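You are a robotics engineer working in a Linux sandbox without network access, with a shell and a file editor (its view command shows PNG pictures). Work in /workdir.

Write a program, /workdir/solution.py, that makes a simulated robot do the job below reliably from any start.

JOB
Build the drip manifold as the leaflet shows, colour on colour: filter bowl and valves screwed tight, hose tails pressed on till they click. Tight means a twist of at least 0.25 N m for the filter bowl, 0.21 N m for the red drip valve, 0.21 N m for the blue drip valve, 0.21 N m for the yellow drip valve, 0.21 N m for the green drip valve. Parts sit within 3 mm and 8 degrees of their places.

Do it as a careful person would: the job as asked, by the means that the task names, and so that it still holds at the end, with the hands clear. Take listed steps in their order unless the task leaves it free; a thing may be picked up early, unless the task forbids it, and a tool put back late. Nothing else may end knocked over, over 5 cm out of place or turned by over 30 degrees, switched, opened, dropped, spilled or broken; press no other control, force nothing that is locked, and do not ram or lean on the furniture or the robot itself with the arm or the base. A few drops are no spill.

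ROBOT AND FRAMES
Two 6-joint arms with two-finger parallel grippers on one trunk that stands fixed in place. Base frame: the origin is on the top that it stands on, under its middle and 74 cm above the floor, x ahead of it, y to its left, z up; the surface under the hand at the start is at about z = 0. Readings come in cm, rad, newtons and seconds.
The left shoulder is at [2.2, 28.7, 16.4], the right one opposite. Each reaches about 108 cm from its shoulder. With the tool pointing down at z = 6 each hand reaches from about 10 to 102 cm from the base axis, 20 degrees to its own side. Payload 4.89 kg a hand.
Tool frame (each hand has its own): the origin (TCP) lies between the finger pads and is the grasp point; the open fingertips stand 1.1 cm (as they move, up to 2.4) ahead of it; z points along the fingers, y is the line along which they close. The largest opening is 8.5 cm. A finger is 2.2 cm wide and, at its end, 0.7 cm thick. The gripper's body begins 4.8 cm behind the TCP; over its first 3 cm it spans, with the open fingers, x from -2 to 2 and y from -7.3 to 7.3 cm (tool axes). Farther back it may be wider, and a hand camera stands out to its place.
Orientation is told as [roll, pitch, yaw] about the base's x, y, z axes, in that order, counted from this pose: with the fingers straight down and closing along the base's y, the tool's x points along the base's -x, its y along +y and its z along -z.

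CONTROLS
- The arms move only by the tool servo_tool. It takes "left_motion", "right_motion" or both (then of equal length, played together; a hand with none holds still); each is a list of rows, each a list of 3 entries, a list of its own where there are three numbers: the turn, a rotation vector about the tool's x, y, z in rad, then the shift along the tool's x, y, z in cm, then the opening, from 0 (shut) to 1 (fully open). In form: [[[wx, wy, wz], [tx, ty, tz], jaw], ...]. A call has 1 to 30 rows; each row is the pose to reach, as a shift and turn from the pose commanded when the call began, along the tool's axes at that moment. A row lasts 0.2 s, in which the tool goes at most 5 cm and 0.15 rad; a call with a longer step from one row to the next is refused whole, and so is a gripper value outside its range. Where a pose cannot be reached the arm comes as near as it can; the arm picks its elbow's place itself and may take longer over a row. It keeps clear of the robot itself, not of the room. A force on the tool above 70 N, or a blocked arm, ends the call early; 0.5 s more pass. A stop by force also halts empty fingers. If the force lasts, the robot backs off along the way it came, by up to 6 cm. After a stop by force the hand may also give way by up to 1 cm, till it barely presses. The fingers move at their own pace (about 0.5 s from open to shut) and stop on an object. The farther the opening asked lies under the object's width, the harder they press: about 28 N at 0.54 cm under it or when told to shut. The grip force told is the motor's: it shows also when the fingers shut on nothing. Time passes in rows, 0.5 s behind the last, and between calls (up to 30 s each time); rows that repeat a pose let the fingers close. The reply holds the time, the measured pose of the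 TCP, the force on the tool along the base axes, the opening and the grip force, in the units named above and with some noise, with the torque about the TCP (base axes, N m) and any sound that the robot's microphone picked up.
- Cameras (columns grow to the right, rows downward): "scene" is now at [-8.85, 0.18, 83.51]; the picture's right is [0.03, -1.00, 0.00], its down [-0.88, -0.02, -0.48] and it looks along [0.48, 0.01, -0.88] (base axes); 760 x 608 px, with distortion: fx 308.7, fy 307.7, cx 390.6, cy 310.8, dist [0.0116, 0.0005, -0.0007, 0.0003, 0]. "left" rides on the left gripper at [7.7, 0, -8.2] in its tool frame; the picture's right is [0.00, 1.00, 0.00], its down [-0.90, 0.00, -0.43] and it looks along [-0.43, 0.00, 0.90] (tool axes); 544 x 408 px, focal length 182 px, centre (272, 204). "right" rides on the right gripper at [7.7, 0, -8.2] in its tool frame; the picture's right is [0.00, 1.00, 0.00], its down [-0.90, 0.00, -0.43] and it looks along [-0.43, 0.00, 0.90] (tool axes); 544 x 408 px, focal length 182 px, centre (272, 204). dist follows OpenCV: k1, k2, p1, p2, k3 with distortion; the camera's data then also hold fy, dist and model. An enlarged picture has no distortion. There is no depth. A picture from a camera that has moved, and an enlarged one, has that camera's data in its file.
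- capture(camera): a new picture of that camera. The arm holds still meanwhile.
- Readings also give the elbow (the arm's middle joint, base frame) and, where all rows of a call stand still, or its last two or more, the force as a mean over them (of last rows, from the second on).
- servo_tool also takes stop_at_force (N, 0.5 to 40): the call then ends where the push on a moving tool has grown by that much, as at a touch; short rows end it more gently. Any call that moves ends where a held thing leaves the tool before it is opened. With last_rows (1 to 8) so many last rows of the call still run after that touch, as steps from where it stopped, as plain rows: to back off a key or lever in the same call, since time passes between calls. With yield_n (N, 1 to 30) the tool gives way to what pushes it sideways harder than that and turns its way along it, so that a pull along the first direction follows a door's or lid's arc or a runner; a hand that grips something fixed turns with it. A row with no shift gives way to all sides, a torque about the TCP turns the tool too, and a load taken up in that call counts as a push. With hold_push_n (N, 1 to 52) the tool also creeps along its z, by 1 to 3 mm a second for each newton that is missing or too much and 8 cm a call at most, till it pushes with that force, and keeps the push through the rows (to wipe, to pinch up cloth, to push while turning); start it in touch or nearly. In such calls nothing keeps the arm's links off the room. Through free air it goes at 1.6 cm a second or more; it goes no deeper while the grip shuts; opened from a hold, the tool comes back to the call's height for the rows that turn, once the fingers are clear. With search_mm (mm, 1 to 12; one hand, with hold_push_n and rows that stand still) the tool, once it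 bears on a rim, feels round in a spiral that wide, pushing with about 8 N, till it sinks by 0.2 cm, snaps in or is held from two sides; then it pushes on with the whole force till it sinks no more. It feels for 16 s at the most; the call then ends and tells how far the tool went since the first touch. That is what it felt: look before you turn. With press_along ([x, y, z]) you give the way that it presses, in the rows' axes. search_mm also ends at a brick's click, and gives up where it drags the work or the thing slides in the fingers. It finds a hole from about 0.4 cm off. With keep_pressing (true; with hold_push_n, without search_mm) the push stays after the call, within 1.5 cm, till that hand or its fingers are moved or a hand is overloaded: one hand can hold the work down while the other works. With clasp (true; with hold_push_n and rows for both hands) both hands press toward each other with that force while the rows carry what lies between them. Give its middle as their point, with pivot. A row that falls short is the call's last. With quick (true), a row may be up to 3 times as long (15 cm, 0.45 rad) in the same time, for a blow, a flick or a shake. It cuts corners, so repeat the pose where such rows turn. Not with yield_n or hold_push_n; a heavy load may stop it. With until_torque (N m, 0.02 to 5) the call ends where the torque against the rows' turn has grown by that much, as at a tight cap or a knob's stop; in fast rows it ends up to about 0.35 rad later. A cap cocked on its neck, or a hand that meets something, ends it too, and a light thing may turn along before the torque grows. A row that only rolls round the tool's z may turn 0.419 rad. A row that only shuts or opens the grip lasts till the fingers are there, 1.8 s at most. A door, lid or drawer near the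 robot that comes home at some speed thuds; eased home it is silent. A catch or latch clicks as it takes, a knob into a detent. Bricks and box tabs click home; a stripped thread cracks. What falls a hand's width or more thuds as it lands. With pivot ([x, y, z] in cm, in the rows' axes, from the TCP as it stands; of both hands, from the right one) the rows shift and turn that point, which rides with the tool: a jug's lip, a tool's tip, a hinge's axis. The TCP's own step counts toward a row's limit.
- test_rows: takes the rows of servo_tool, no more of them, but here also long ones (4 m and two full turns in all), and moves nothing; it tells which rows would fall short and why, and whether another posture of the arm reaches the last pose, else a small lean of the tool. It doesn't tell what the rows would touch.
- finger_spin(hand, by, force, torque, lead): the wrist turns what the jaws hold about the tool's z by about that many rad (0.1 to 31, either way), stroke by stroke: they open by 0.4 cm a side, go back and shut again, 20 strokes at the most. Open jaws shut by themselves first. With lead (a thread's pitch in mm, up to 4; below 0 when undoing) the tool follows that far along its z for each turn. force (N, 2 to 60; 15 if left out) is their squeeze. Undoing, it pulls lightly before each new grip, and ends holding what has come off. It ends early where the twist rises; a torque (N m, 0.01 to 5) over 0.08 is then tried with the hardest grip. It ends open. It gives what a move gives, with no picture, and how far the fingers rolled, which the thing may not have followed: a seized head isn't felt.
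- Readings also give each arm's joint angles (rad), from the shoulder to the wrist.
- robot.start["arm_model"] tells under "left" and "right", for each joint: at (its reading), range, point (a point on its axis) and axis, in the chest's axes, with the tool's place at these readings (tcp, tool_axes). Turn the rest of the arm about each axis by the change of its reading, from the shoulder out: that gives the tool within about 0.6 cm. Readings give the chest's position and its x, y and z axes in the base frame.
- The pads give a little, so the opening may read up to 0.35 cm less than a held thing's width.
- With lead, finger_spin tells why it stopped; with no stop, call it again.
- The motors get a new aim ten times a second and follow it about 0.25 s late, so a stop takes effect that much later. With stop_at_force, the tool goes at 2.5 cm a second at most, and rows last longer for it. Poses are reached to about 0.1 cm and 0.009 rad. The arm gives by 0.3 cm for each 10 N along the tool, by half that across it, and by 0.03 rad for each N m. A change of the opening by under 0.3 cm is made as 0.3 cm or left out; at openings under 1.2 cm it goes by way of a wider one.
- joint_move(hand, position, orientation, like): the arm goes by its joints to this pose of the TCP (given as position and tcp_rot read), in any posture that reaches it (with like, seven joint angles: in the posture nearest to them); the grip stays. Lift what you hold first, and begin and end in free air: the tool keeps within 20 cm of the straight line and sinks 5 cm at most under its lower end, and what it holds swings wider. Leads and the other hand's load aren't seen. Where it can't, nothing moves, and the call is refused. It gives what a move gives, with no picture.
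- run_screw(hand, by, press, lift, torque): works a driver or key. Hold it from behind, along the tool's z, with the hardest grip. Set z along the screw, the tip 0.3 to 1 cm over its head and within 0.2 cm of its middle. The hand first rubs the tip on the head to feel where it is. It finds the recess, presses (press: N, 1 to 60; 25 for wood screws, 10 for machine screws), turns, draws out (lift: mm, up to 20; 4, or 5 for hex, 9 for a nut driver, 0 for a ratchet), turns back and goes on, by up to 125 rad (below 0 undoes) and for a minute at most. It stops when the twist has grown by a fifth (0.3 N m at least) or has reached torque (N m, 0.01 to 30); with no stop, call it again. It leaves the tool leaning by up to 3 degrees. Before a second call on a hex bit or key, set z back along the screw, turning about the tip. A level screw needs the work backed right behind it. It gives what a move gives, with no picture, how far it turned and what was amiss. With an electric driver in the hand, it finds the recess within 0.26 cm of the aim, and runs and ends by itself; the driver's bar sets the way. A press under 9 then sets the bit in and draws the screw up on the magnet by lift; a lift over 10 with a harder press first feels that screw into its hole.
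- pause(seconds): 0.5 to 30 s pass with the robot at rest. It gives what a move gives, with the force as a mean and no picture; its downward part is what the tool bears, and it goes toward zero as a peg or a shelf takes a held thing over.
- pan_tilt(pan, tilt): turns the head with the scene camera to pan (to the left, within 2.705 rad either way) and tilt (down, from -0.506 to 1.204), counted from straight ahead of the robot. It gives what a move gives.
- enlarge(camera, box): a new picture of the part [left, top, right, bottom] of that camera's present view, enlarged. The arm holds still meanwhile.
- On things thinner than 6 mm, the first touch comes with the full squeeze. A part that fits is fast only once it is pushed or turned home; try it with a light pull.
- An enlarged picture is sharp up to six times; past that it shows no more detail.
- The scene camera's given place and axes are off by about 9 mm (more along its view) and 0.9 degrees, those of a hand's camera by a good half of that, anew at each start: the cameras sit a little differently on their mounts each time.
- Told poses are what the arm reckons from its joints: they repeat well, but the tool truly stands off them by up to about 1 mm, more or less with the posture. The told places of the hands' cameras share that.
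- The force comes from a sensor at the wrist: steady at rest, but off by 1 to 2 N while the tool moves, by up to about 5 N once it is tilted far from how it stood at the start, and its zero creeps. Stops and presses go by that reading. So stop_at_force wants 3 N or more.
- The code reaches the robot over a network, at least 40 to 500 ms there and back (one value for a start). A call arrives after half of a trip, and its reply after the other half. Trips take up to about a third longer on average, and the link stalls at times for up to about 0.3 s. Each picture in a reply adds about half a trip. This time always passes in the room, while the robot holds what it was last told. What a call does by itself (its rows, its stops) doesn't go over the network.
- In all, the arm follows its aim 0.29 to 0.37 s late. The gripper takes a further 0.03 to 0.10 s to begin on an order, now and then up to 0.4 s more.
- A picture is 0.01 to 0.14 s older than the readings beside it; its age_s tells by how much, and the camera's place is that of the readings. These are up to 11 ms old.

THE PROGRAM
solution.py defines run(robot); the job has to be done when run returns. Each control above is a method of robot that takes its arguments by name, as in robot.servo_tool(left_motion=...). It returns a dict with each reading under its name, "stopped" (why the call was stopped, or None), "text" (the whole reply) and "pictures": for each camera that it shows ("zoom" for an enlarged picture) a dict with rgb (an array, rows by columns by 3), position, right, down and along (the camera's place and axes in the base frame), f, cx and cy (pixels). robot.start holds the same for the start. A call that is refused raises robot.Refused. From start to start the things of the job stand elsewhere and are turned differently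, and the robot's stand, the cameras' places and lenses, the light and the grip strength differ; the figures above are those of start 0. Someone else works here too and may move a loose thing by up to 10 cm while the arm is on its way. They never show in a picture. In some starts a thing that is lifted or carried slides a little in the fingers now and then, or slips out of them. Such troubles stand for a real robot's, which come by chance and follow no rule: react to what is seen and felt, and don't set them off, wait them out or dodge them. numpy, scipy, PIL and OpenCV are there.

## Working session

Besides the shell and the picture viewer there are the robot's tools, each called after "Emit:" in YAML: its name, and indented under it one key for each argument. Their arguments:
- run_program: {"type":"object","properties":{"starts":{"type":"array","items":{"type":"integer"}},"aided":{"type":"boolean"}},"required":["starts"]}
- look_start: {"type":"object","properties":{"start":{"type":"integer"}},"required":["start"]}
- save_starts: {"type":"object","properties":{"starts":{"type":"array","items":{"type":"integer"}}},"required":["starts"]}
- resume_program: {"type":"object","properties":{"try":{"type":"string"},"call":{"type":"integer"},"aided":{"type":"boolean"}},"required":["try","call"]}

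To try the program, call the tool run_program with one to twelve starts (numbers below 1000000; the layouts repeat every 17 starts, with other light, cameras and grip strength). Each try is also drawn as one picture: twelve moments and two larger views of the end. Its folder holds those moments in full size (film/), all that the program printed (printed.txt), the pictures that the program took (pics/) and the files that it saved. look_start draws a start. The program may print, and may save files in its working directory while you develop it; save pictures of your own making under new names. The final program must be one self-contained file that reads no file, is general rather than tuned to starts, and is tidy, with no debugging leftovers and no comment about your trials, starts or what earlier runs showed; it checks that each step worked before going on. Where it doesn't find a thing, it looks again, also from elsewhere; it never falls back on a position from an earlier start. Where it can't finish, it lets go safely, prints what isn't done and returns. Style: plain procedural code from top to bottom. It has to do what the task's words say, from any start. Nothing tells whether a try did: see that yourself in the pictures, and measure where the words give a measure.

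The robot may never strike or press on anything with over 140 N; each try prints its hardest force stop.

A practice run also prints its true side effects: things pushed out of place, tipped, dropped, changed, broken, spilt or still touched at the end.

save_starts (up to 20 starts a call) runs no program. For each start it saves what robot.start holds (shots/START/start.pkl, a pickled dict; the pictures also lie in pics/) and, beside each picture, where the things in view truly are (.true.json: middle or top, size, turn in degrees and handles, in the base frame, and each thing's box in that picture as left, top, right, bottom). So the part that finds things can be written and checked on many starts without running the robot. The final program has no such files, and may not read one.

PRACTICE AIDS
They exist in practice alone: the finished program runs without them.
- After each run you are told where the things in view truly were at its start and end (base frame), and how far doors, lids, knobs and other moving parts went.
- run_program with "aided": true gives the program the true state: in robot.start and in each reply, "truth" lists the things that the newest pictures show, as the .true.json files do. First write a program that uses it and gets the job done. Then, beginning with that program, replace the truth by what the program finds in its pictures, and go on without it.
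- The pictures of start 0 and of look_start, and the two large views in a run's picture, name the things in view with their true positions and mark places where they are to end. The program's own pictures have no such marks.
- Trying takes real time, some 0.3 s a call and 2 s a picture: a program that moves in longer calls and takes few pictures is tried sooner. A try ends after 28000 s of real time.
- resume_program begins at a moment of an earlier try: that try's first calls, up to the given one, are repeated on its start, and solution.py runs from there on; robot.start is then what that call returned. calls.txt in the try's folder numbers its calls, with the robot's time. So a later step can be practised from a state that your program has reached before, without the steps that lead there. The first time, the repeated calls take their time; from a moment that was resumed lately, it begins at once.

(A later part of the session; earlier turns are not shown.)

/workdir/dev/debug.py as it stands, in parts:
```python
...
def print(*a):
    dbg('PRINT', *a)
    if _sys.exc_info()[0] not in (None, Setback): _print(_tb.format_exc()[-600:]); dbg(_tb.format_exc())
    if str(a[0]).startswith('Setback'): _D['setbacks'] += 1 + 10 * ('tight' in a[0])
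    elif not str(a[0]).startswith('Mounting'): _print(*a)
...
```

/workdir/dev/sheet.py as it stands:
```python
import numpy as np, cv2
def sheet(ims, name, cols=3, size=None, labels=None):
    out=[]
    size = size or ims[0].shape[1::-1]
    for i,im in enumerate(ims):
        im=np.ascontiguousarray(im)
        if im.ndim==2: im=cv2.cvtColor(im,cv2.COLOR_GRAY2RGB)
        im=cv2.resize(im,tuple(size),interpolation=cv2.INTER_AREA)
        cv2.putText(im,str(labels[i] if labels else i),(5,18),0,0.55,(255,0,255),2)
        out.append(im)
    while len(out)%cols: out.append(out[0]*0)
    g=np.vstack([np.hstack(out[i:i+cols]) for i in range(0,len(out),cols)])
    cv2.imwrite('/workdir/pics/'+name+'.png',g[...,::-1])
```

View /workdir/pics/a.png

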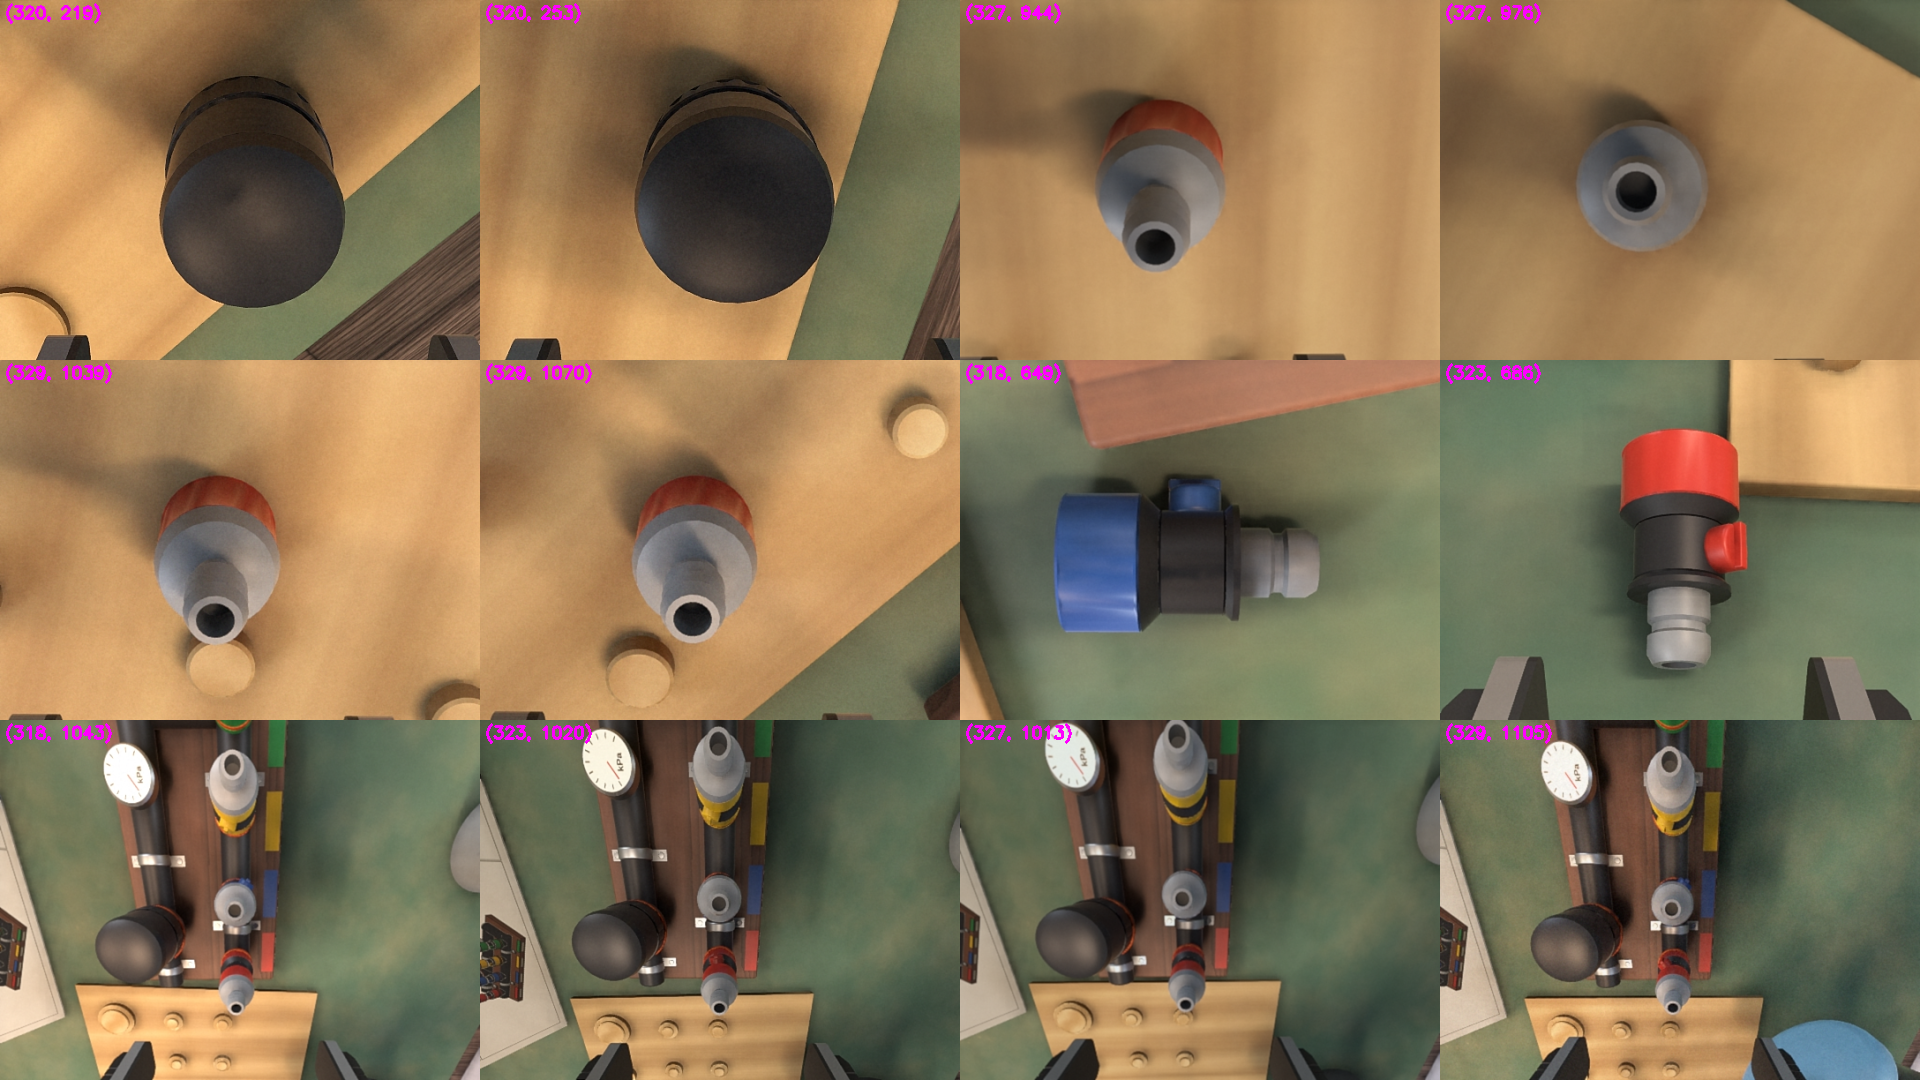

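Emit:
run_program:
  starts: [330,331,332,333,334,335,336,338,343,345,346,363]

```text
start 330: the program ran to its end; ended at 1667 s after 1090 calls; force stops 0; side effects: none; picture: runs/040_start330/film.png
truly, at the start (base frame, cm): manifold board middle [32.3, 2.0, 4.0], turned -90.0 degrees; filter seal middle [44.8, 23.5, 1.9], turned -90.0 degrees; filter screen middle [48.8, 33.3, 3.7], turned 30.0 degrees; valve washer middle [36.8, 31.0, 1.9], turned -90.0 degrees; valve washer middle [36.8, 23.5, 1.9], turned -90.0 degrees; valve washer middle [29.8, 31.0, 1.9], turned -90.0 degrees; valve washer middle [29.8, 23.5, 1.9], turned -90.0 degrees; filter bowl middle [38.0, 41.0, 4.3], turned -55.0 degrees; red drip valve middle [54.2, -24.3, 1.4], turned 81.0 degrees; red hose tail middle [38.3, -24.2, 3.4], turned 39.0 degrees; blue drip valve middle [47.8, -6.0, 2.9], turned -148.0 degrees; blue hose tail middle [55.4, -37.8, 1.3], turned 96.0 degrees; yellow drip valve middle [30.9, -36.8, 3.8], turned 10.0 degrees; yellow hose tail middle [29.2, -16.7, 3.4], turned -2.0 degrees; green drip valve middle [38.8, -36.6, 3.8], turned 65.0 degrees; green hose tail middle [37.6, -31.2, 3.4], turned 44.0 degrees
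truly, at the end (base frame, cm): manifold board middle [31.6, 1.7, 4.0], turned -89.0 degrees; filter seal middle [36.1, 8.4, 6.4], turned -79.0 degrees; filter screen middle [36.1, 8.3, 9.0], turned 121.0 degrees; valve washer middle [28.3, -8.2, 6.4], turned 178.0 degrees; valve washer middle [28.2, -1.7, 6.4], turned -166.0 degrees; valve washer middle [28.1, 11.6, 6.4], turned 43.0 degrees; filter bowl middle [36.1, 8.3, 10.0], turned -17.0 degrees; red drip valve middle [28.1, 11.5, 9.5], turned 22.0 degrees; red hose tail middle [28.1, 11.5, 13.1], turned 113.0 degrees; blue drip valve middle [28.1, 4.9, 9.5], turned -53.0 degrees; blue hose tail middle [28.1, 4.9, 13.1], turned -73.0 degrees; yellow drip valve middle [28.2, -1.6, 9.5], turned -164.0 degrees; yellow hose tail middle [28.2, -1.7, 13.1], turned -42.0 degrees; green drip valve middle [28.3, -8.3, 9.5], turned -4.0 degrees; green hose tail middle [28.3, -8.3, 13.1], turned -46.0 degrees; brown shorts middle [31.1, -58.2, 3.2], its own corners (two of the hem, then the upper outer ends) [[26.8, -54.3, 0.1], [28.8, -65.0, 0.1], [31.6, -66.1, 2.3], [22.5, -55.0, 0.1]], the middle of its top edge [32.4, -66.2, 5.1], 21% lying open
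Mounting the white screen.
Mounting the orange seal.
Mounting the black bowl.
Setback: the fingers missed it
Mounting the orange washer.
Mounting the orange washer.
Mounting the orange washer.
Mounting the orange washer.
Mounting the green valve.
Mounting the yellow valve.
Mounting the blue valve.
Mounting the red valve.
Mounting the green tail.
Mounting the yellow tail.
Setback: it slipped out of the fingers
Mounting the blue tail.
Mounting the red tail.
The manifold is built.

start 331: the program ran to its end; ended at 1584 s after 1095 calls; force stops 0; side effects: none; picture: runs/040_start331/film.png
truly, at the start (base frame, cm): manifold board middle [32.3, 12.0, 4.0], turned -90.0 degrees; filter seal middle [44.8, 33.5, 1.9], turned -90.0 degrees; filter screen middle [49.1, 40.4, 3.7], turned 151.0 degrees; valve washer middle [36.8, 41.0, 1.9], turned -90.0 degrees; valve washer middle [36.8, 33.5, 1.9], turned -90.0 degrees; valve washer middle [29.8, 41.0, 1.9], turned -90.0 degrees; valve washer middle [29.8, 33.5, 1.9], turned -90.0 degrees; filter bowl middle [33.5, 55.0, 4.3], turned 155.0 degrees; red drip valve middle [41.9, -22.6, 3.8], turned -173.0 degrees; red hose tail middle [28.6, -12.9, 3.4], turned -59.0 degrees; blue drip valve middle [47.9, -6.8, 3.8], turned 39.0 degrees; blue hose tail middle [55.1, -22.9, 1.5], turned 84.0 degrees; yellow drip valve middle [50.5, -37.7, 1.4], turned -36.0 degrees; yellow hose tail middle [39.1, -5.5, 3.4], turned 34.0 degrees; green drip valve middle [42.2, -17.2, 3.8], turned -122.0 degrees; green hose tail middle [35.8, -37.0, 1.4], turned 18.0 degrees
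truly, at the end (base frame, cm): manifold board middle [31.9, 11.6, 4.0], turned -88.0 degrees; filter seal middle [36.3, 18.3, 6.4], turned -81.0 degrees; filter screen middle [36.2, 18.3, 9.0], turned -132.0 degrees; valve washer middle [28.8, 1.7, 6.4], turned 152.0 degrees; valve washer middle [28.2, 21.3, 6.4], turned 15.0 degrees; valve washer middle [28.6, 8.2, 6.4], turned 151.0 degrees; valve washer middle [28.3, 14.7, 6.4], turned 76.0 degrees; filter bowl middle [36.3, 18.3, 10.0], turned -167.0 degrees; red drip valve middle [28.1, 21.4, 9.5], turned -145.0 degrees; red hose tail middle [28.1, 21.4, 13.1], turned -6.0 degrees; blue drip valve middle [28.4, 14.8, 9.5], turned 121.0 degrees; blue hose tail middle [28.4, 14.8, 13.1], turned 164.0 degrees; yellow drip valve middle [28.6, 8.3, 9.5], turned -177.0 degrees; yellow hose tail middle [28.6, 8.2, 13.1], turned -148.0 degrees; green drip valve middle [28.8, 1.7, 9.5], turned -162.0 degrees; green hose tail middle [28.8, 1.6, 13.1], turned 156.0 degrees
Mounting the white screen.
Mounting the orange seal.
Mounting the black bowl.
Mounting the orange washer.
Mounting the orange washer.
Mounting the orange washer.
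Mounting the orange washer.
Mounting the green valve.
Mounting the yellow valve.
Mounting the blue valve.
Mounting the red valve.
Mounting the green tail.
Mounting the yellow tail.
Mounting the blue tail.
Setback: the fingers missed it
Mounting the red tail.
The manifold is built.

start 332: the program ran to its end; ended at 1510 s after 852 calls; force stops 0; side effects: none; picture: runs/040_start332/film.png
truly, at the start (base frame, cm): manifold board middle [32.3, 2.0, 4.0], turned -90.0 degrees; filter seal middle [44.8, 23.5, 1.9], turned -90.0 degrees; filter screen middle [31.2, 42.5, 3.7], turned -108.0 degrees; valve washer middle [36.8, 31.0, 1.9], turned -90.0 degrees; valve washer middle [36.8, 23.5, 1.9], turned -90.0 degrees; valve washer middle [29.8, 31.0, 1.9], turned -90.0 degrees; valve washer middle [29.8, 23.5, 1.9], turned -90.0 degrees; filter bowl middle [46.1, 46.7, 4.1], turned 12.0 degrees; red drip valve middle [42.6, -29.8, 3.8], turned -146.0 degrees; red hose tail middle [37.1, -26.5, 3.4], turned 77.0 degrees; blue drip valve middle [47.8, -18.6, 3.8], turned 116.0 degrees; blue hose tail middle [30.5, -27.9, 3.4], turned 126.0 degrees; yellow drip valve middle [46.9, -40.7, 3.8], turned 88.0 degrees; yellow hose tail middle [34.2, -20.8, 3.4], turned 29.0 degrees; green drip valve middle [34.3, -33.5, 3.8], turned 103.0 degrees; green hose tail middle [56.5, -26.6, 2.5], turned -100.0 degrees
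truly, at the end (base frame, cm): manifold board middle [32.6, 1.3, 4.0], turned -90.0 degrees; filter seal middle [37.2, 7.8, 6.4], turned -72.0 degrees; filter screen middle [37.2, 7.9, 9.0], turned -51.0 degrees; valve washer middle [29.3, -8.7, 6.4], turned 179.0 degrees; valve washer middle [29.3, -2.0, 6.4], turned -167.0 degrees; valve washer middle [29.3, 4.6, 6.4], turned -31.0 degrees; valve washer middle [29.3, 11.1, 6.4], turned 44.0 degrees; filter bowl middle [37.2, 7.9, 10.0], turned 19.0 degrees; red drip valve middle [29.2, 11.1, 9.5], turned 7.0 degrees; red hose tail middle [29.2, 11.2, 13.1], turned 166.0 degrees; blue drip valve middle [29.3, 4.6, 9.5], turned 150.0 degrees; blue hose tail middle [29.2, 4.6, 13.1], turned -144.0 degrees; yellow drip valve middle [29.2, -2.1, 9.5], turned 3.0 degrees; yellow hose tail middle [29.2, -2.0, 13.1], turned -48.0 degrees; green drip valve middle [29.2, -8.7, 9.5], turned -26.0 degrees; green hose tail middle [29.2, -8.6, 13.1], turned 124.0 degrees
Mounting the white screen.
Mounting the orange seal.
Mounting the black bowl.
Mounting the orange washer.
Mounting the orange washer.
Mounting the orange washer.
Mounting the orange washer.
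Mounting the green valve.
Mounting the yellow valve.
Mounting the blue valve.
Mounting the red valve.
Mounting the green tail.
Mounting the yellow tail.
Mounting the blue tail.
Mounting the red tail.
The manifold is built.

start 333: the program ran to its end; ended at 1547 s after 884 calls; force stops 0; side effects: none; picture: runs/040_start333/film.png
truly, at the start (base frame, cm): manifold board middle [32.3, 12.0, 4.0], turned -90.0 degrees; filter seal middle [44.8, 33.5, 1.9], turned -90.0 degrees; valve washer middle [36.8, 41.0, 1.9], turned -90.0 degrees; valve washer middle [36.8, 33.5, 1.9], turned -90.0 degrees; valve washer middle [29.8, 41.0, 1.9], turned -90.0 degrees; valve washer middle [29.8, 33.5, 1.9], turned -90.0 degrees; filter bowl middle [44.8, 56.9, 4.0], turned 109.0 degrees; red drip valve middle [47.8, -21.3, 3.8], turned -7.0 degrees; red hose tail middle [38.6, -10.4, 3.4], turned -8.0 degrees; blue drip valve middle [48.2, -5.4, 3.8], turned -107.0 degrees; blue hose tail middle [30.5, -27.7, 3.4], turned -171.0 degrees; yellow drip valve middle [55.5, -31.3, 1.7], turned 85.0 degrees; yellow hose tail middle [30.5, -8.4, 3.4], turned -21.0 degrees; green drip valve middle [44.7, -14.6, 3.8], turned -90.0 degrees; green hose tail middle [38.0, -21.8, 3.4], turned -66.0 degrees; manifold leaflet middle [61.3, 12.0, 13.3], turned -90.0 degrees
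truly, at the end (base frame, cm): manifold board middle [32.3, 12.1, 4.0], turned -90.0 degrees; filter seal middle [36.9, 18.6, 6.4], turned -83.0 degrees; valve washer middle [29.0, 21.9, 6.4], turned -1.0 degrees; filter bowl middle [36.9, 18.7, 10.0], turned 130.0 degrees; red drip valve middle [29.0, 21.9, 9.5], turned 29.0 degrees; red hose tail middle [29.0, 22.0, 13.1], turned 52.0 degrees; blue drip valve middle [28.9, 15.3, 9.5], turned -42.0 degrees; blue hose tail middle [28.9, 15.4, 13.1], turned -80.0 degrees; yellow drip valve middle [28.9, 8.7, 9.5], turned -9.0 degrees; yellow hose tail middle [28.9, 8.8, 13.1], turned -140.0 degrees; green drip valve middle [28.9, 2.2, 9.5], turned -175.0 degrees; green hose tail middle [28.9, 2.2, 13.1], turned -171.0 degrees; brown shorts middle [31.1, -48.2, 3.2], its own corners (two of the hem, then the upper outer ends) [[26.8, -44.3, 0.1], [28.8, -55.0, 0.1], [31.6, -56.1, 2.3], [22.5, -45.0, 0.1]], the middle of its top edge [32.4, -56.2, 5.1], 21% lying open; filter parts board middle [33.3, 42.0, 1.1], turned -90.0 degrees
Mounting the white screen.
Mounting the orange seal.
Mounting the black bowl.
Mounting the orange washer.
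Mounting the orange washer.
Mounting the orange washer.
Mounting the orange washer.
Mounting the green valve.
Mounting the yellow valve.
Mounting the blue valve.
Mounting the red valve.
Mounting the green tail.
Mounting the yellow tail.
Mounting the blue tail.
Mounting the red tail.
The manifold is built.

start 334: the program ran to its end; ended at 1708 s after 1207 calls; force stops 0; side effects: none; picture: runs/040_start334/film.png
truly, at the start (base frame, cm): manifold board middle [32.3, 2.0, 4.0], turned -90.0 degrees; filter seal middle [44.8, 23.5, 1.9], turned -90.0 degrees; filter screen middle [42.0, 33.8, 3.7], turned 101.0 degrees; valve washer middle [36.8, 31.0, 1.9], turned -90.0 degrees; valve washer middle [36.8, 23.5, 1.9], turned -90.0 degrees; valve washer middle [29.8, 31.0, 1.9], turned -90.0 degrees; valve washer middle [29.8, 23.5, 1.9], turned -90.0 degrees; filter bowl middle [45.8, 47.3, 4.0], turned 91.0 degrees; red drip valve middle [32.4, -32.2, 3.8], turned -13.0 degrees; red hose tail middle [29.9, -25.3, 3.4], turned 105.0 degrees; blue drip valve middle [47.7, -9.7, 2.9], turned 174.0 degrees; blue hose tail middle [46.5, -21.3, 3.4], turned -1.0 degrees; yellow drip valve middle [46.5, -40.3, 3.8], turned -157.0 degrees; yellow hose tail middle [29.8, -18.7, 3.4], turned -68.0 degrees; green drip valve middle [54.9, -27.5, 1.5], turned -105.0 degrees; green hose tail middle [38.0, -28.4, 3.4], turned 180.0 degrees
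truly, at the end (base frame, cm): manifold board middle [32.1, 1.9, 4.0], turned -89.0 degrees; filter seal middle [36.7, 8.5, 6.4], turned -76.0 degrees; filter screen middle [36.6, 8.5, 9.0], turned -168.0 degrees; valve washer middle [28.5, 11.7, 6.4], turned 30.0 degrees; valve washer middle [28.9, -8.0, 6.4], turned -165.0 degrees; valve washer middle [28.7, 5.2, 6.4], turned -29.0 degrees; valve washer middle [28.8, -1.5, 6.4], turned -165.0 degrees; filter bowl middle [36.6, 8.6, 10.0], turned 142.0 degrees; red drip valve middle [32.4, -32.2, 3.8], turned -13.0 degrees; red hose tail middle [29.9, -25.3, 3.4], turned 105.0 degrees; blue drip valve middle [47.7, -9.7, 2.9], turned 174.0 degrees; blue hose tail middle [46.5, -21.3, 3.4], turned -1.0 degrees; yellow drip valve middle [46.5, -40.3, 3.8], turned -157.0 degrees; yellow hose tail middle [29.8, -18.7, 3.4], turned -68.0 degrees; green drip valve middle [28.8, -8.1, 9.5], turned -31.0 degrees; green hose tail middle [38.0, -28.4, 3.4], turned 180.0 degrees
Mounting the white screen.
Mounting the orange seal.
Mounting the black bowl.
Mounting the orange washer.
Mounting the orange washer.
Mounting the orange washer.
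Mounting the orange washer.
Mounting the green valve.
Setback: it does not sit on its place
Setback: it is nowhere to be seen
Setback: it is nowhere to be seen
Setback: it is nowhere to be seen
Setback: it is nowhere to be seen
Setback: it is nowhere to be seen
Setback: it is nowhere to be seen
Not done: green valve, yellow valve, blue valve, red valve, green tail, yellow tail, blue tail, red tail.

start 335: the program ran to its end; ended at 1731 s after 1005 calls; force stops 0; side effects: none; picture: runs/040_start335/film.png
truly, at the start (base frame, cm): manifold board middle [32.4, 3.0, 4.0], turned -89.0 degrees; filter seal middle [44.8, 23.5, 1.9], turned -90.0 degrees; filter screen middle [51.3, 43.0, 2.8], turned 41.0 degrees; valve washer middle [36.8, 31.0, 1.9], turned -90.0 degrees; valve washer middle [36.8, 23.5, 1.9], turned -90.0 degrees; valve washer middle [29.8, 31.0, 1.9], turned -90.0 degrees; valve washer middle [29.8, 23.5, 1.9], turned -90.0 degrees; filter bowl middle [51.7, 35.4, 3.9], turned -72.0 degrees; red drip valve middle [32.9, -29.2, 3.8], turned 145.0 degrees; red hose tail middle [30.2, -17.8, 3.4], turned 108.0 degrees; blue drip valve middle [43.6, -8.5, 1.4], turned 157.0 degrees; blue hose tail middle [32.4, -41.5, 3.4], turned -45.0 degrees; yellow drip valve middle [44.7, -47.5, 1.4], turned 24.0 degrees; yellow hose tail middle [41.1, -19.6, 3.4], turned 170.0 degrees; green drip valve middle [37.8, -39.4, 3.8], turned -17.0 degrees; green hose tail middle [39.5, -28.3, 3.4], turned -149.0 degrees
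truly, at the end (base frame, cm): manifold board middle [32.7, 3.1, 4.0], turned -89.0 degrees; filter seal middle [37.1, 9.8, 6.4], turned 87.0 degrees; filter screen middle [37.2, 9.8, 9.0], turned 72.0 degrees; valve washer middle [29.5, -6.9, 6.4], turned -136.0 degrees; valve washer middle [29.2, 12.8, 6.4], turned 30.0 degrees; filter bowl middle [37.2, 9.8, 10.0], turned 9.0 degrees; red drip valve middle [29.1, 13.0, 9.5], turned -149.0 degrees; red hose tail middle [29.1, 12.9, 13.1], turned 169.0 degrees; blue drip valve middle [29.2, 6.3, 9.5], turned -36.0 degrees; blue hose tail middle [29.3, 6.3, 13.1], turned 76.0 degrees; yellow drip valve middle [29.4, -0.2, 9.5], turned 164.0 degrees; yellow hose tail middle [29.4, -0.3, 13.1], turned 66.0 degrees; green drip valve middle [29.5, -6.8, 9.5], turned -176.0 degrees; green hose tail middle [29.6, -6.9, 13.1], turned 123.0 degrees; brown shorts middle [31.1, -58.2, 3.2], its own corners (two of the hem, then the upper outer ends) [[26.8, -54.3, 0.1], [28.8, -65.0, 0.1], [31.6, -66.1, 2.3], [22.5, -55.0, 0.1]], the middle of its top edge [32.4, -66.2, 5.1], 21% lying open; filter parts board middle [33.3, 32.0, 1.1], turned -90.0 degrees
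Mounting the white screen.
Mounting the orange seal.
Mounting the black bowl.
Mounting the orange washer.
Mounting the orange washer.
Mounting the orange washer.
Mounting the orange washer.
Mounting the green valve.
Mounting the yellow valve.
Mounting the blue valve.
Mounting the red valve.
Mounting the green tail.
Mounting the yellow tail.
Mounting the blue tail.
Mounting the red tail.
The manifold is built.

start 336: the program ran to its end; ended at 1594 s after 1073 calls; force stops 0; side effects: none; picture: runs/040_start336/film.png
truly, at the start (base frame, cm): manifold board middle [32.3, 2.0, 4.0], turned -90.0 degrees; filter seal middle [43.9, 23.6, 1.9], turned -91.0 degrees; filter screen middle [32.3, 39.0, 3.7], turned 175.0 degrees; valve washer middle [36.1, 31.3, 1.9], turned -91.0 degrees; valve washer middle [35.9, 23.8, 1.9], turned -91.0 degrees; valve washer middle [29.1, 31.5, 1.9], turned -91.0 degrees; valve washer middle [28.9, 24.0, 1.9], turned -91.0 degrees; filter bowl middle [50.9, 38.6, 4.0], turned 68.0 degrees; red drip valve middle [38.8, -31.5, 3.8], turned 84.0 degrees; red hose tail middle [40.5, -16.8, 3.4], turned 100.0 degrees; blue drip valve middle [46.5, -9.3, 1.4], turned -130.0 degrees; blue hose tail middle [37.9, -46.5, 1.4], turned 4.0 degrees; yellow drip valve middle [55.9, -41.2, 1.4], turned 114.0 degrees; yellow hose tail middle [29.9, -15.2, 3.4], turned -4.0 degrees; green drip valve middle [55.3, -30.9, 1.5], turned -123.0 degrees; green hose tail middle [32.1, -31.2, 3.4], turned -169.0 degrees
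truly, at the end (base frame, cm): manifold board middle [32.0, 2.0, 4.0], turned -90.0 degrees; filter seal middle [36.6, 8.5, 6.4], turned -79.0 degrees; valve washer middle [28.5, -7.9, 6.4], turned 177.0 degrees; valve washer middle [28.6, -1.3, 6.4], turned -167.0 degrees; valve washer middle [28.7, 11.9, 6.4], turned 28.0 degrees; filter bowl middle [36.6, 8.5, 10.0], turned 136.0 degrees; red drip valve middle [28.6, 11.9, 9.5], turned -166.0 degrees; red hose tail middle [28.6, 11.9, 13.1], turned -155.0 degrees; blue drip valve middle [28.7, 5.3, 9.5], turned 147.0 degrees; blue hose tail middle [28.6, 5.3, 13.1], turned 56.0 degrees; yellow drip valve middle [28.6, -1.4, 9.5], turned -32.0 degrees; yellow hose tail middle [28.6, -1.3, 13.1], turned -155.0 degrees; green drip valve middle [28.6, -8.0, 9.5], turned 1.0 degrees; green hose tail middle [28.6, -7.9, 13.1], turned 101.0 degrees; brown shorts middle [31.1, -58.2, 3.2], its own corners (two of the hem, then the upper outer ends) [[26.8, -54.3, 0.1], [28.8, -65.0, 0.1], [31.6, -66.1, 2.3], [22.5, -55.0, 0.1]], the middle of its top edge [32.4, -66.2, 5.1], 21% lying open; filter parts board middle [32.6, 32.4, 1.1], turned -91.0 degrees
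Mounting the white screen.
Mounting the orange seal.
Mounting the black bowl.
Mounting the orange washer.
Mounting the orange washer.
Mounting the orange washer.
Mounting the orange washer.
Mounting the green valve.
Mounting the yellow valve.
Mounting the blue valve.
Mounting the red valve.
Mounting the green tail.
Mounting the yellow tail.
Mounting the blue tail.
Mounting the red tail.
The manifold is built.

start 338: the program ran to its end; ended at 1421 s after 937 calls; force stops 0; side effects: none; picture: runs/040_start338/film.png
truly, at the start (base frame, cm): manifold board middle [32.3, 12.0, 4.0], turned -90.0 degrees; filter seal middle [44.8, 33.5, 1.9], turned -90.0 degrees; filter screen middle [54.0, 54.7, 1.4], turned -89.0 degrees; valve washer middle [36.8, 41.0, 1.9], turned -90.0 degrees; valve washer middle [36.8, 33.5, 1.9], turned -90.0 degrees; valve washer middle [29.8, 41.0, 1.9], turned -90.0 degrees; valve washer middle [29.8, 33.5, 1.9], turned -90.0 degrees; filter bowl middle [39.4, 48.0, 4.3], turned -91.0 degrees; red drip valve middle [47.0, -22.6, 3.8], turned 16.0 degrees; red hose tail middle [41.8, -11.2, 3.4], turned -19.0 degrees; blue drip valve middle [44.8, 17.6, 2.9], turned -38.0 degrees; blue hose tail middle [54.2, -32.5, 1.5], turned -120.0 degrees; yellow drip valve middle [42.2, -28.9, 3.8], turned -12.0 degrees; yellow hose tail middle [37.5, -5.7, 3.4], turned -3.0 degrees; green drip valve middle [47.3, -12.8, 3.8], turned 78.0 degrees; green hose tail middle [30.6, -31.8, 3.4], turned -136.0 degrees
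truly, at the end (base frame, cm): manifold board middle [31.7, 11.4, 4.0], turned -88.0 degrees; filter seal middle [36.0, 18.1, 6.4], turned -89.0 degrees; filter screen middle [36.1, 18.1, 9.0], turned -93.0 degrees; valve washer middle [28.7, 1.4, 6.4], turned 166.0 degrees; valve washer middle [28.5, 7.9, 6.4], turned 166.0 degrees; valve washer middle [28.1, 21.1, 6.4], turned -12.0 degrees; valve washer middle [28.2, 14.5, 6.4], turned 76.0 degrees; filter bowl middle [36.1, 18.1, 10.0], turned -38.0 degrees; red drip valve middle [28.0, 21.3, 9.5], turned -173.0 degrees; red hose tail middle [28.0, 21.2, 13.1], turned 43.0 degrees; blue drip valve middle [28.2, 14.5, 9.5], turned -26.0 degrees; blue hose tail middle [28.2, 14.6, 13.1], turned -161.0 degrees; yellow drip valve middle [28.5, 8.1, 9.5], turned 159.0 degrees; yellow hose tail middle [28.4, 8.0, 13.1], turned 172.0 degrees; green drip valve middle [28.6, 1.3, 9.5], turned -20.0 degrees; green hose tail middle [28.7, 1.4, 13.1], turned 136.0 degrees
Mounting the white screen.
Mounting the orange seal.
Mounting the black bowl.
Mounting the orange washer.
Mounting the orange washer.
Mounting the orange washer.
Mounting the orange washer.
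Mounting the green valve.
Mounting the yellow valve.
Mounting the blue valve.
Mounting the red valve.
Mounting the green tail.
Mounting the yellow tail.
Mounting the blue tail.
Mounting the red tail.
The manifold is built.

start 343: the program ran to its end; ended at 1328 s after 896 calls; force stops 0; side effects: none; picture: runs/040_start343/film.png
truly, at the start (base frame, cm): manifold board middle [32.3, 12.0, 4.0], turned -90.0 degrees; filter seal middle [44.8, 33.5, 1.9], turned -90.0 degrees; filter screen middle [49.5, 54.8, 3.7], turned -44.0 degrees; valve washer middle [36.8, 41.0, 1.9], turned -90.0 degrees; valve washer middle [36.8, 33.5, 1.9], turned -90.0 degrees; valve washer middle [29.8, 41.0, 1.9], turned -90.0 degrees; valve washer middle [29.8, 33.5, 1.9], turned -90.0 degrees; filter bowl middle [36.2, 51.2, 4.3], turned 105.0 degrees; red drip valve middle [56.4, -25.1, 1.5], turned -140.0 degrees; red hose tail middle [29.7, -16.6, 3.4], turned -67.0 degrees; blue drip valve middle [45.6, 11.5, 2.9], turned 95.0 degrees; blue hose tail middle [33.7, -25.4, 3.4], turned -19.0 degrees; yellow drip valve middle [42.9, -29.8, 3.8], turned -166.0 degrees; yellow hose tail middle [36.1, -10.7, 3.4], turned 8.0 degrees; green drip valve middle [55.6, -17.3, 1.4], turned 89.0 degrees; green hose tail middle [36.8, -19.3, 3.4], turned -19.0 degrees
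truly, at the end (base frame, cm): manifold board middle [31.5, 12.5, 4.0], turned -90.0 degrees; filter seal middle [35.9, 19.1, 6.4], turned -89.0 degrees; filter screen middle [36.0, 19.0, 9.0], turned 13.0 degrees; valve washer middle [28.1, 9.1, 6.4], turned 149.0 degrees; valve washer middle [28.1, 2.5, 6.4], turned 165.0 degrees; valve washer middle [28.1, 22.3, 6.4], turned -1.0 degrees; valve washer middle [28.1, 15.7, 6.4], turned 75.0 degrees; filter bowl middle [36.0, 19.1, 10.0], turned 142.0 degrees; red drip valve middle [28.0, 22.4, 9.5], turned -175.0 degrees; red hose tail middle [28.0, 22.3, 13.1], turned -7.0 degrees; blue drip valve middle [28.1, 15.8, 9.5], turned 130.0 degrees; blue hose tail middle [28.1, 15.7, 13.1], turned 57.0 degrees; yellow drip valve middle [28.1, 9.2, 9.5], turned 170.0 degrees; yellow hose tail middle [28.1, 9.1, 13.1], turned -111.0 degrees; green drip valve middle [28.1, 2.6, 9.5], turned 171.0 degrees; green hose tail middle [28.1, 2.5, 13.1], turned -123.0 degrees
Mounting the white screen.
Mounting the orange seal.
Mounting the black bowl.
Mounting the orange washer.
Mounting the orange washer.
Mounting the orange washer.
Mounting the orange washer.
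Mounting the green valve.
Mounting the yellow valve.
Mounting the blue valve.
Mounting the red valve.
Mounting the green tail.
Mounting the yellow tail.
Mounting the blue tail.
Mounting the red tail.
The manifold is built.

start 345: the program ran to its end; ended at 1536 s after 1012 calls; force stops 0; side effects: none; picture: runs/040_start345/film.png
truly, at the start (base frame, cm): manifold board middle [39.2, 12.8, 4.0], turned -83.0 degrees; filter seal middle [44.8, 33.5, 1.9], turned -90.0 degrees; filter screen middle [37.2, 47.2, 3.7], turned 79.0 degrees; valve washer middle [36.8, 41.0, 1.9], turned -90.0 degrees; valve washer middle [36.8, 33.5, 1.9], turned -90.0 degrees; valve washer middle [29.8, 41.0, 1.9], turned -90.0 degrees; valve washer middle [29.8, 33.5, 1.9], turned -90.0 degrees; filter bowl middle [37.9, 54.8, 4.3], turned -132.0 degrees; red drip valve middle [31.3, -22.9, 3.8], turned 74.0 degrees; red hose tail middle [34.0, -11.8, 3.4], turned -100.0 degrees; blue drip valve middle [44.7, -7.8, 3.8], turned -90.0 degrees; blue hose tail middle [44.1, -18.8, 3.4], turned -90.0 degrees; yellow drip valve middle [41.4, -34.9, 1.4], turned 6.0 degrees; yellow hose tail middle [37.1, -6.8, 3.4], turned -63.0 degrees; green drip valve middle [54.7, -17.8, 1.7], turned 107.0 degrees; green hose tail middle [33.0, -36.5, 1.6], turned -179.0 degrees
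truly, at the end (base frame, cm): manifold board middle [38.2, 13.3, 4.0], turned -84.0 degrees; filter seal middle [42.1, 20.3, 6.4], turned 61.0 degrees; valve washer middle [33.8, 22.7, 6.4], turned 19.0 degrees; filter bowl middle [42.1, 20.3, 10.0], turned -89.0 degrees; red drip valve middle [33.8, 22.9, 9.5], turned -170.0 degrees; red hose tail middle [33.8, 22.8, 13.1], turned -34.0 degrees; blue drip valve middle [34.4, 16.2, 9.5], turned -50.0 degrees; blue hose tail middle [34.5, 16.2, 13.1], turned -9.0 degrees; yellow drip valve middle [35.2, 9.7, 9.5], turned 169.0 degrees; yellow hose tail middle [35.1, 9.7, 13.1], turned 170.0 degrees; green drip valve middle [35.8, 3.0, 9.5], turned -4.0 degrees; green hose tail middle [35.8, 3.1, 13.1], turned 43.0 degrees; brown shorts middle [31.1, -48.2, 3.2], its own corners (two of the hem, then the upper outer ends) [[26.8, -44.3, 0.1], [28.8, -55.0, 0.1], [31.6, -56.1, 2.3], [22.5, -45.0, 0.1]], the middle of its top edge [32.4, -56.2, 5.1], 21% lying open; filter parts board middle [34.1, 42.2, 1.1], turned -88.0 degrees
Mounting the white screen.
Mounting the orange seal.
Setback: it has shifted in the fingers
Mounting the black bowl.
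Mounting the orange washer.
Mounting the orange washer.
Mounting the orange washer.
Mounting the orange washer.
Mounting the green valve.
Mounting the yellow valve.
Mounting the blue valve.
Mounting the red valve.
Mounting the green tail.
Mounting the yellow tail.
Mounting the blue tail.
Mounting the red tail.
The manifold is built.

start 346: the program ran to its end; ended at 1611 s after 946 calls; force stops 0; side effects: none; picture: runs/040_start346/film.png
truly, at the start (base frame, cm): manifold board middle [32.5, 12.7, 4.0], turned -91.0 degrees; filter seal middle [44.0, 34.0, 1.9], turned -89.0 degrees; filter screen middle [51.3, 42.6, 2.8], turned -19.0 degrees; valve washer middle [35.9, 41.3, 1.9], turned -89.0 degrees; valve washer middle [36.0, 33.8, 1.9], turned -89.0 degrees; valve washer middle [28.9, 41.2, 1.9], turned -89.0 degrees; valve washer middle [29.0, 33.7, 1.9], turned -89.0 degrees; filter bowl middle [32.3, 54.9, 4.3], turned 140.0 degrees; red drip valve middle [46.5, -11.0, 3.8], turned 16.0 degrees; red hose tail middle [41.4, -15.6, 3.4], turned 12.0 degrees; blue drip valve middle [45.9, 0.9, 2.9], turned -49.0 degrees; blue hose tail middle [34.5, -35.8, 1.5], turned -10.0 degrees; yellow drip valve middle [55.9, -19.5, 1.4], turned 62.0 degrees; yellow hose tail middle [29.0, -16.1, 3.4], turned -33.0 degrees; green drip valve middle [59.0, -11.3, 1.4], turned 42.0 degrees; green hose tail middle [41.9, -23.9, 3.4], turned 109.0 degrees
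truly, at the end (base frame, cm): manifold board middle [32.1, 12.5, 4.0], turned -91.0 degrees; filter seal middle [36.9, 19.0, 6.4], turned -82.0 degrees; filter screen middle [36.8, 19.0, 9.0], turned 54.0 degrees; valve washer middle [28.7, 9.2, 6.4], turned 150.0 degrees; valve washer middle [28.6, 2.6, 6.4], turned 165.0 degrees; valve washer middle [28.9, 22.4, 6.4], turned 14.0 degrees; valve washer middle [28.7, 15.9, 6.4], turned 74.0 degrees; filter bowl middle [36.8, 19.0, 10.0], turned 176.0 degrees; red drip valve middle [28.9, 22.4, 9.5], turned 36.0 degrees; red hose tail middle [28.8, 22.4, 13.1], turned 87.0 degrees; blue drip valve middle [28.7, 15.7, 9.5], turned -27.0 degrees; blue hose tail middle [28.7, 15.8, 13.1], turned -79.0 degrees; yellow drip valve middle [28.7, 9.3, 9.5], turned 161.0 degrees; yellow hose tail middle [28.7, 9.2, 13.1], turned -154.0 degrees; green drip valve middle [28.6, 2.5, 9.5], turned 9.0 degrees; green hose tail middle [28.6, 2.6, 13.1], turned 3.0 degrees
Mounting the white screen.
Mounting the orange seal.
Mounting the black bowl.
Mounting the orange washer.
Mounting the orange washer.
Mounting the orange washer.
Mounting the orange washer.
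Mounting the green valve.
Mounting the yellow valve.
Mounting the blue valve.
Mounting the red valve.
Mounting the green tail.
Mounting the yellow tail.
Mounting the blue tail.
Mounting the red tail.
The manifold is built.

start 363: the program ran to its end; ended at 1446 s after 952 calls; force stops 0; side effects: none; picture: runs/040_start363/film.png
truly, at the start (base frame, cm): manifold board middle [32.5, 12.7, 4.0], turned -91.0 degrees; filter seal middle [44.0, 34.0, 1.9], turned -89.0 degrees; filter screen middle [51.3, 42.6, 2.8], turned -19.0 degrees; valve washer middle [35.9, 41.3, 1.9], turned -89.0 degrees; valve washer middle [36.0, 33.8, 1.9], turned -89.0 degrees; valve washer middle [28.9, 41.2, 1.9], turned -89.0 degrees; valve washer middle [29.0, 33.7, 1.9], turned -89.0 degrees; filter bowl middle [32.3, 54.9, 4.3], turned 140.0 degrees; red drip valve middle [46.5, -11.0, 3.8], turned 16.0 degrees; red hose tail middle [41.4, -15.6, 3.4], turned 12.0 degrees; blue drip valve middle [45.9, 0.9, 2.9], turned -49.0 degrees; blue hose tail middle [34.5, -35.8, 1.5], turned -10.0 degrees; yellow drip valve middle [55.9, -19.5, 1.4], turned 62.0 degrees; yellow hose tail middle [29.0, -16.1, 3.4], turned -33.0 degrees; green drip valve middle [59.0, -11.3, 1.4], turned 42.0 degrees; green hose tail middle [41.9, -23.9, 3.4], turned 109.0 degrees
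truly, at the end (base frame, cm): manifold board middle [32.7, 12.9, 4.0], turned -90.0 degrees; filter seal middle [37.2, 19.5, 6.4], turned -84.0 degrees; filter screen middle [37.2, 19.5, 9.0], turned 56.0 degrees; valve washer middle [29.4, 9.7, 6.4], turned 150.0 degrees; valve washer middle [29.4, 3.0, 6.4], turned 166.0 degrees; valve washer middle [29.2, 22.7, 6.4], turned 15.0 degrees; filter bowl middle [37.3, 19.6, 10.0], turned 176.0 degrees; red drip valve middle [29.3, 22.7, 9.5], turned 38.0 degrees; red hose tail middle [29.3, 22.8, 13.1], turned 88.0 degrees; blue drip valve middle [29.3, 16.1, 9.5], turned -27.0 degrees; blue hose tail middle [29.3, 16.2, 13.1], turned -76.0 degrees; yellow drip valve middle [29.4, 9.7, 9.5], turned 170.0 degrees; yellow hose tail middle [29.4, 9.6, 13.1], turned -151.0 degrees; green drip valve middle [29.4, 2.9, 9.5], turned 9.0 degrees; green hose tail middle [29.4, 3.0, 13.1], turned 5.0 degrees; brown shorts middle [31.1, -48.2, 3.2], its own corners (two of the hem, then the upper outer ends) [[26.8, -44.3, 0.1], [28.8, -55.0, 0.1], [31.6, -56.1, 2.3], [22.5, -45.0, 0.1]], the middle of its top edge [32.4, -56.2, 5.1], 21% lying open
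Mounting the white screen.
Mounting the orange seal.
Mounting the black bowl.
Mounting the orange washer.
Mounting the orange washer.
Mounting the orange washer.
Mounting the orange washer.
Mounting the green valve.
Mounting the yellow valve.
Mounting the blue valve.
Mounting the red valve.
Mounting the green tail.
Mounting the yellow tail.
Mounting the blue tail.
Mounting the red tail.
The manifold is built.
```

```bash
cd /workdir/dev; python3 - <<'E'
from sheet import *
import glob,os
run='/workdir/runs/040_start334'
L=[l.split() for l in open(run+'/calls.txt') if l[0].isdigit()]
files=sorted(glob.glob(run+'/pics/*_zoom.png'),key=lambda f:int(os.path.basename(f).split('_')[0]))
idx=[int(l[0]) for l in L if l[3]=='enlarge']
print([(i,int(os.path.basename(f).split('_')[0])) for i,f in zip(idx,files) if 380<i<560])
k=[j for j in range(1,len(idx)) if idx[j]-idx[j-1]>25 and idx[j]>380][0]
sheet([cv2.imread(f)[...,::-1] for f in files[k-4:k+8]],'a',4,(480,360),[os.path.basename(f)[:4] for f in files[k-4:k+8]])
E
```

```text
[(381, 426), (384, 430), (387, 433), (391, 437), (401, 447), (411, 458), (414, 461), (417, 464), (420, 467), (424, 472), (431, 479), (441, 490), (444, 493), (448, 497), (461, 510), (462, 511), (470, 520), (471, 521), (507, 559), (508, 560), (511, 563), (512, 564), (518, 570), (521, 573), (524, 576), (527, 579), (530, 582), (533, 585), (536, 588), (539, 592), (542, 595), (545, 598), (550, 603), (553, 606), (556, 609), (559, 612)]
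```

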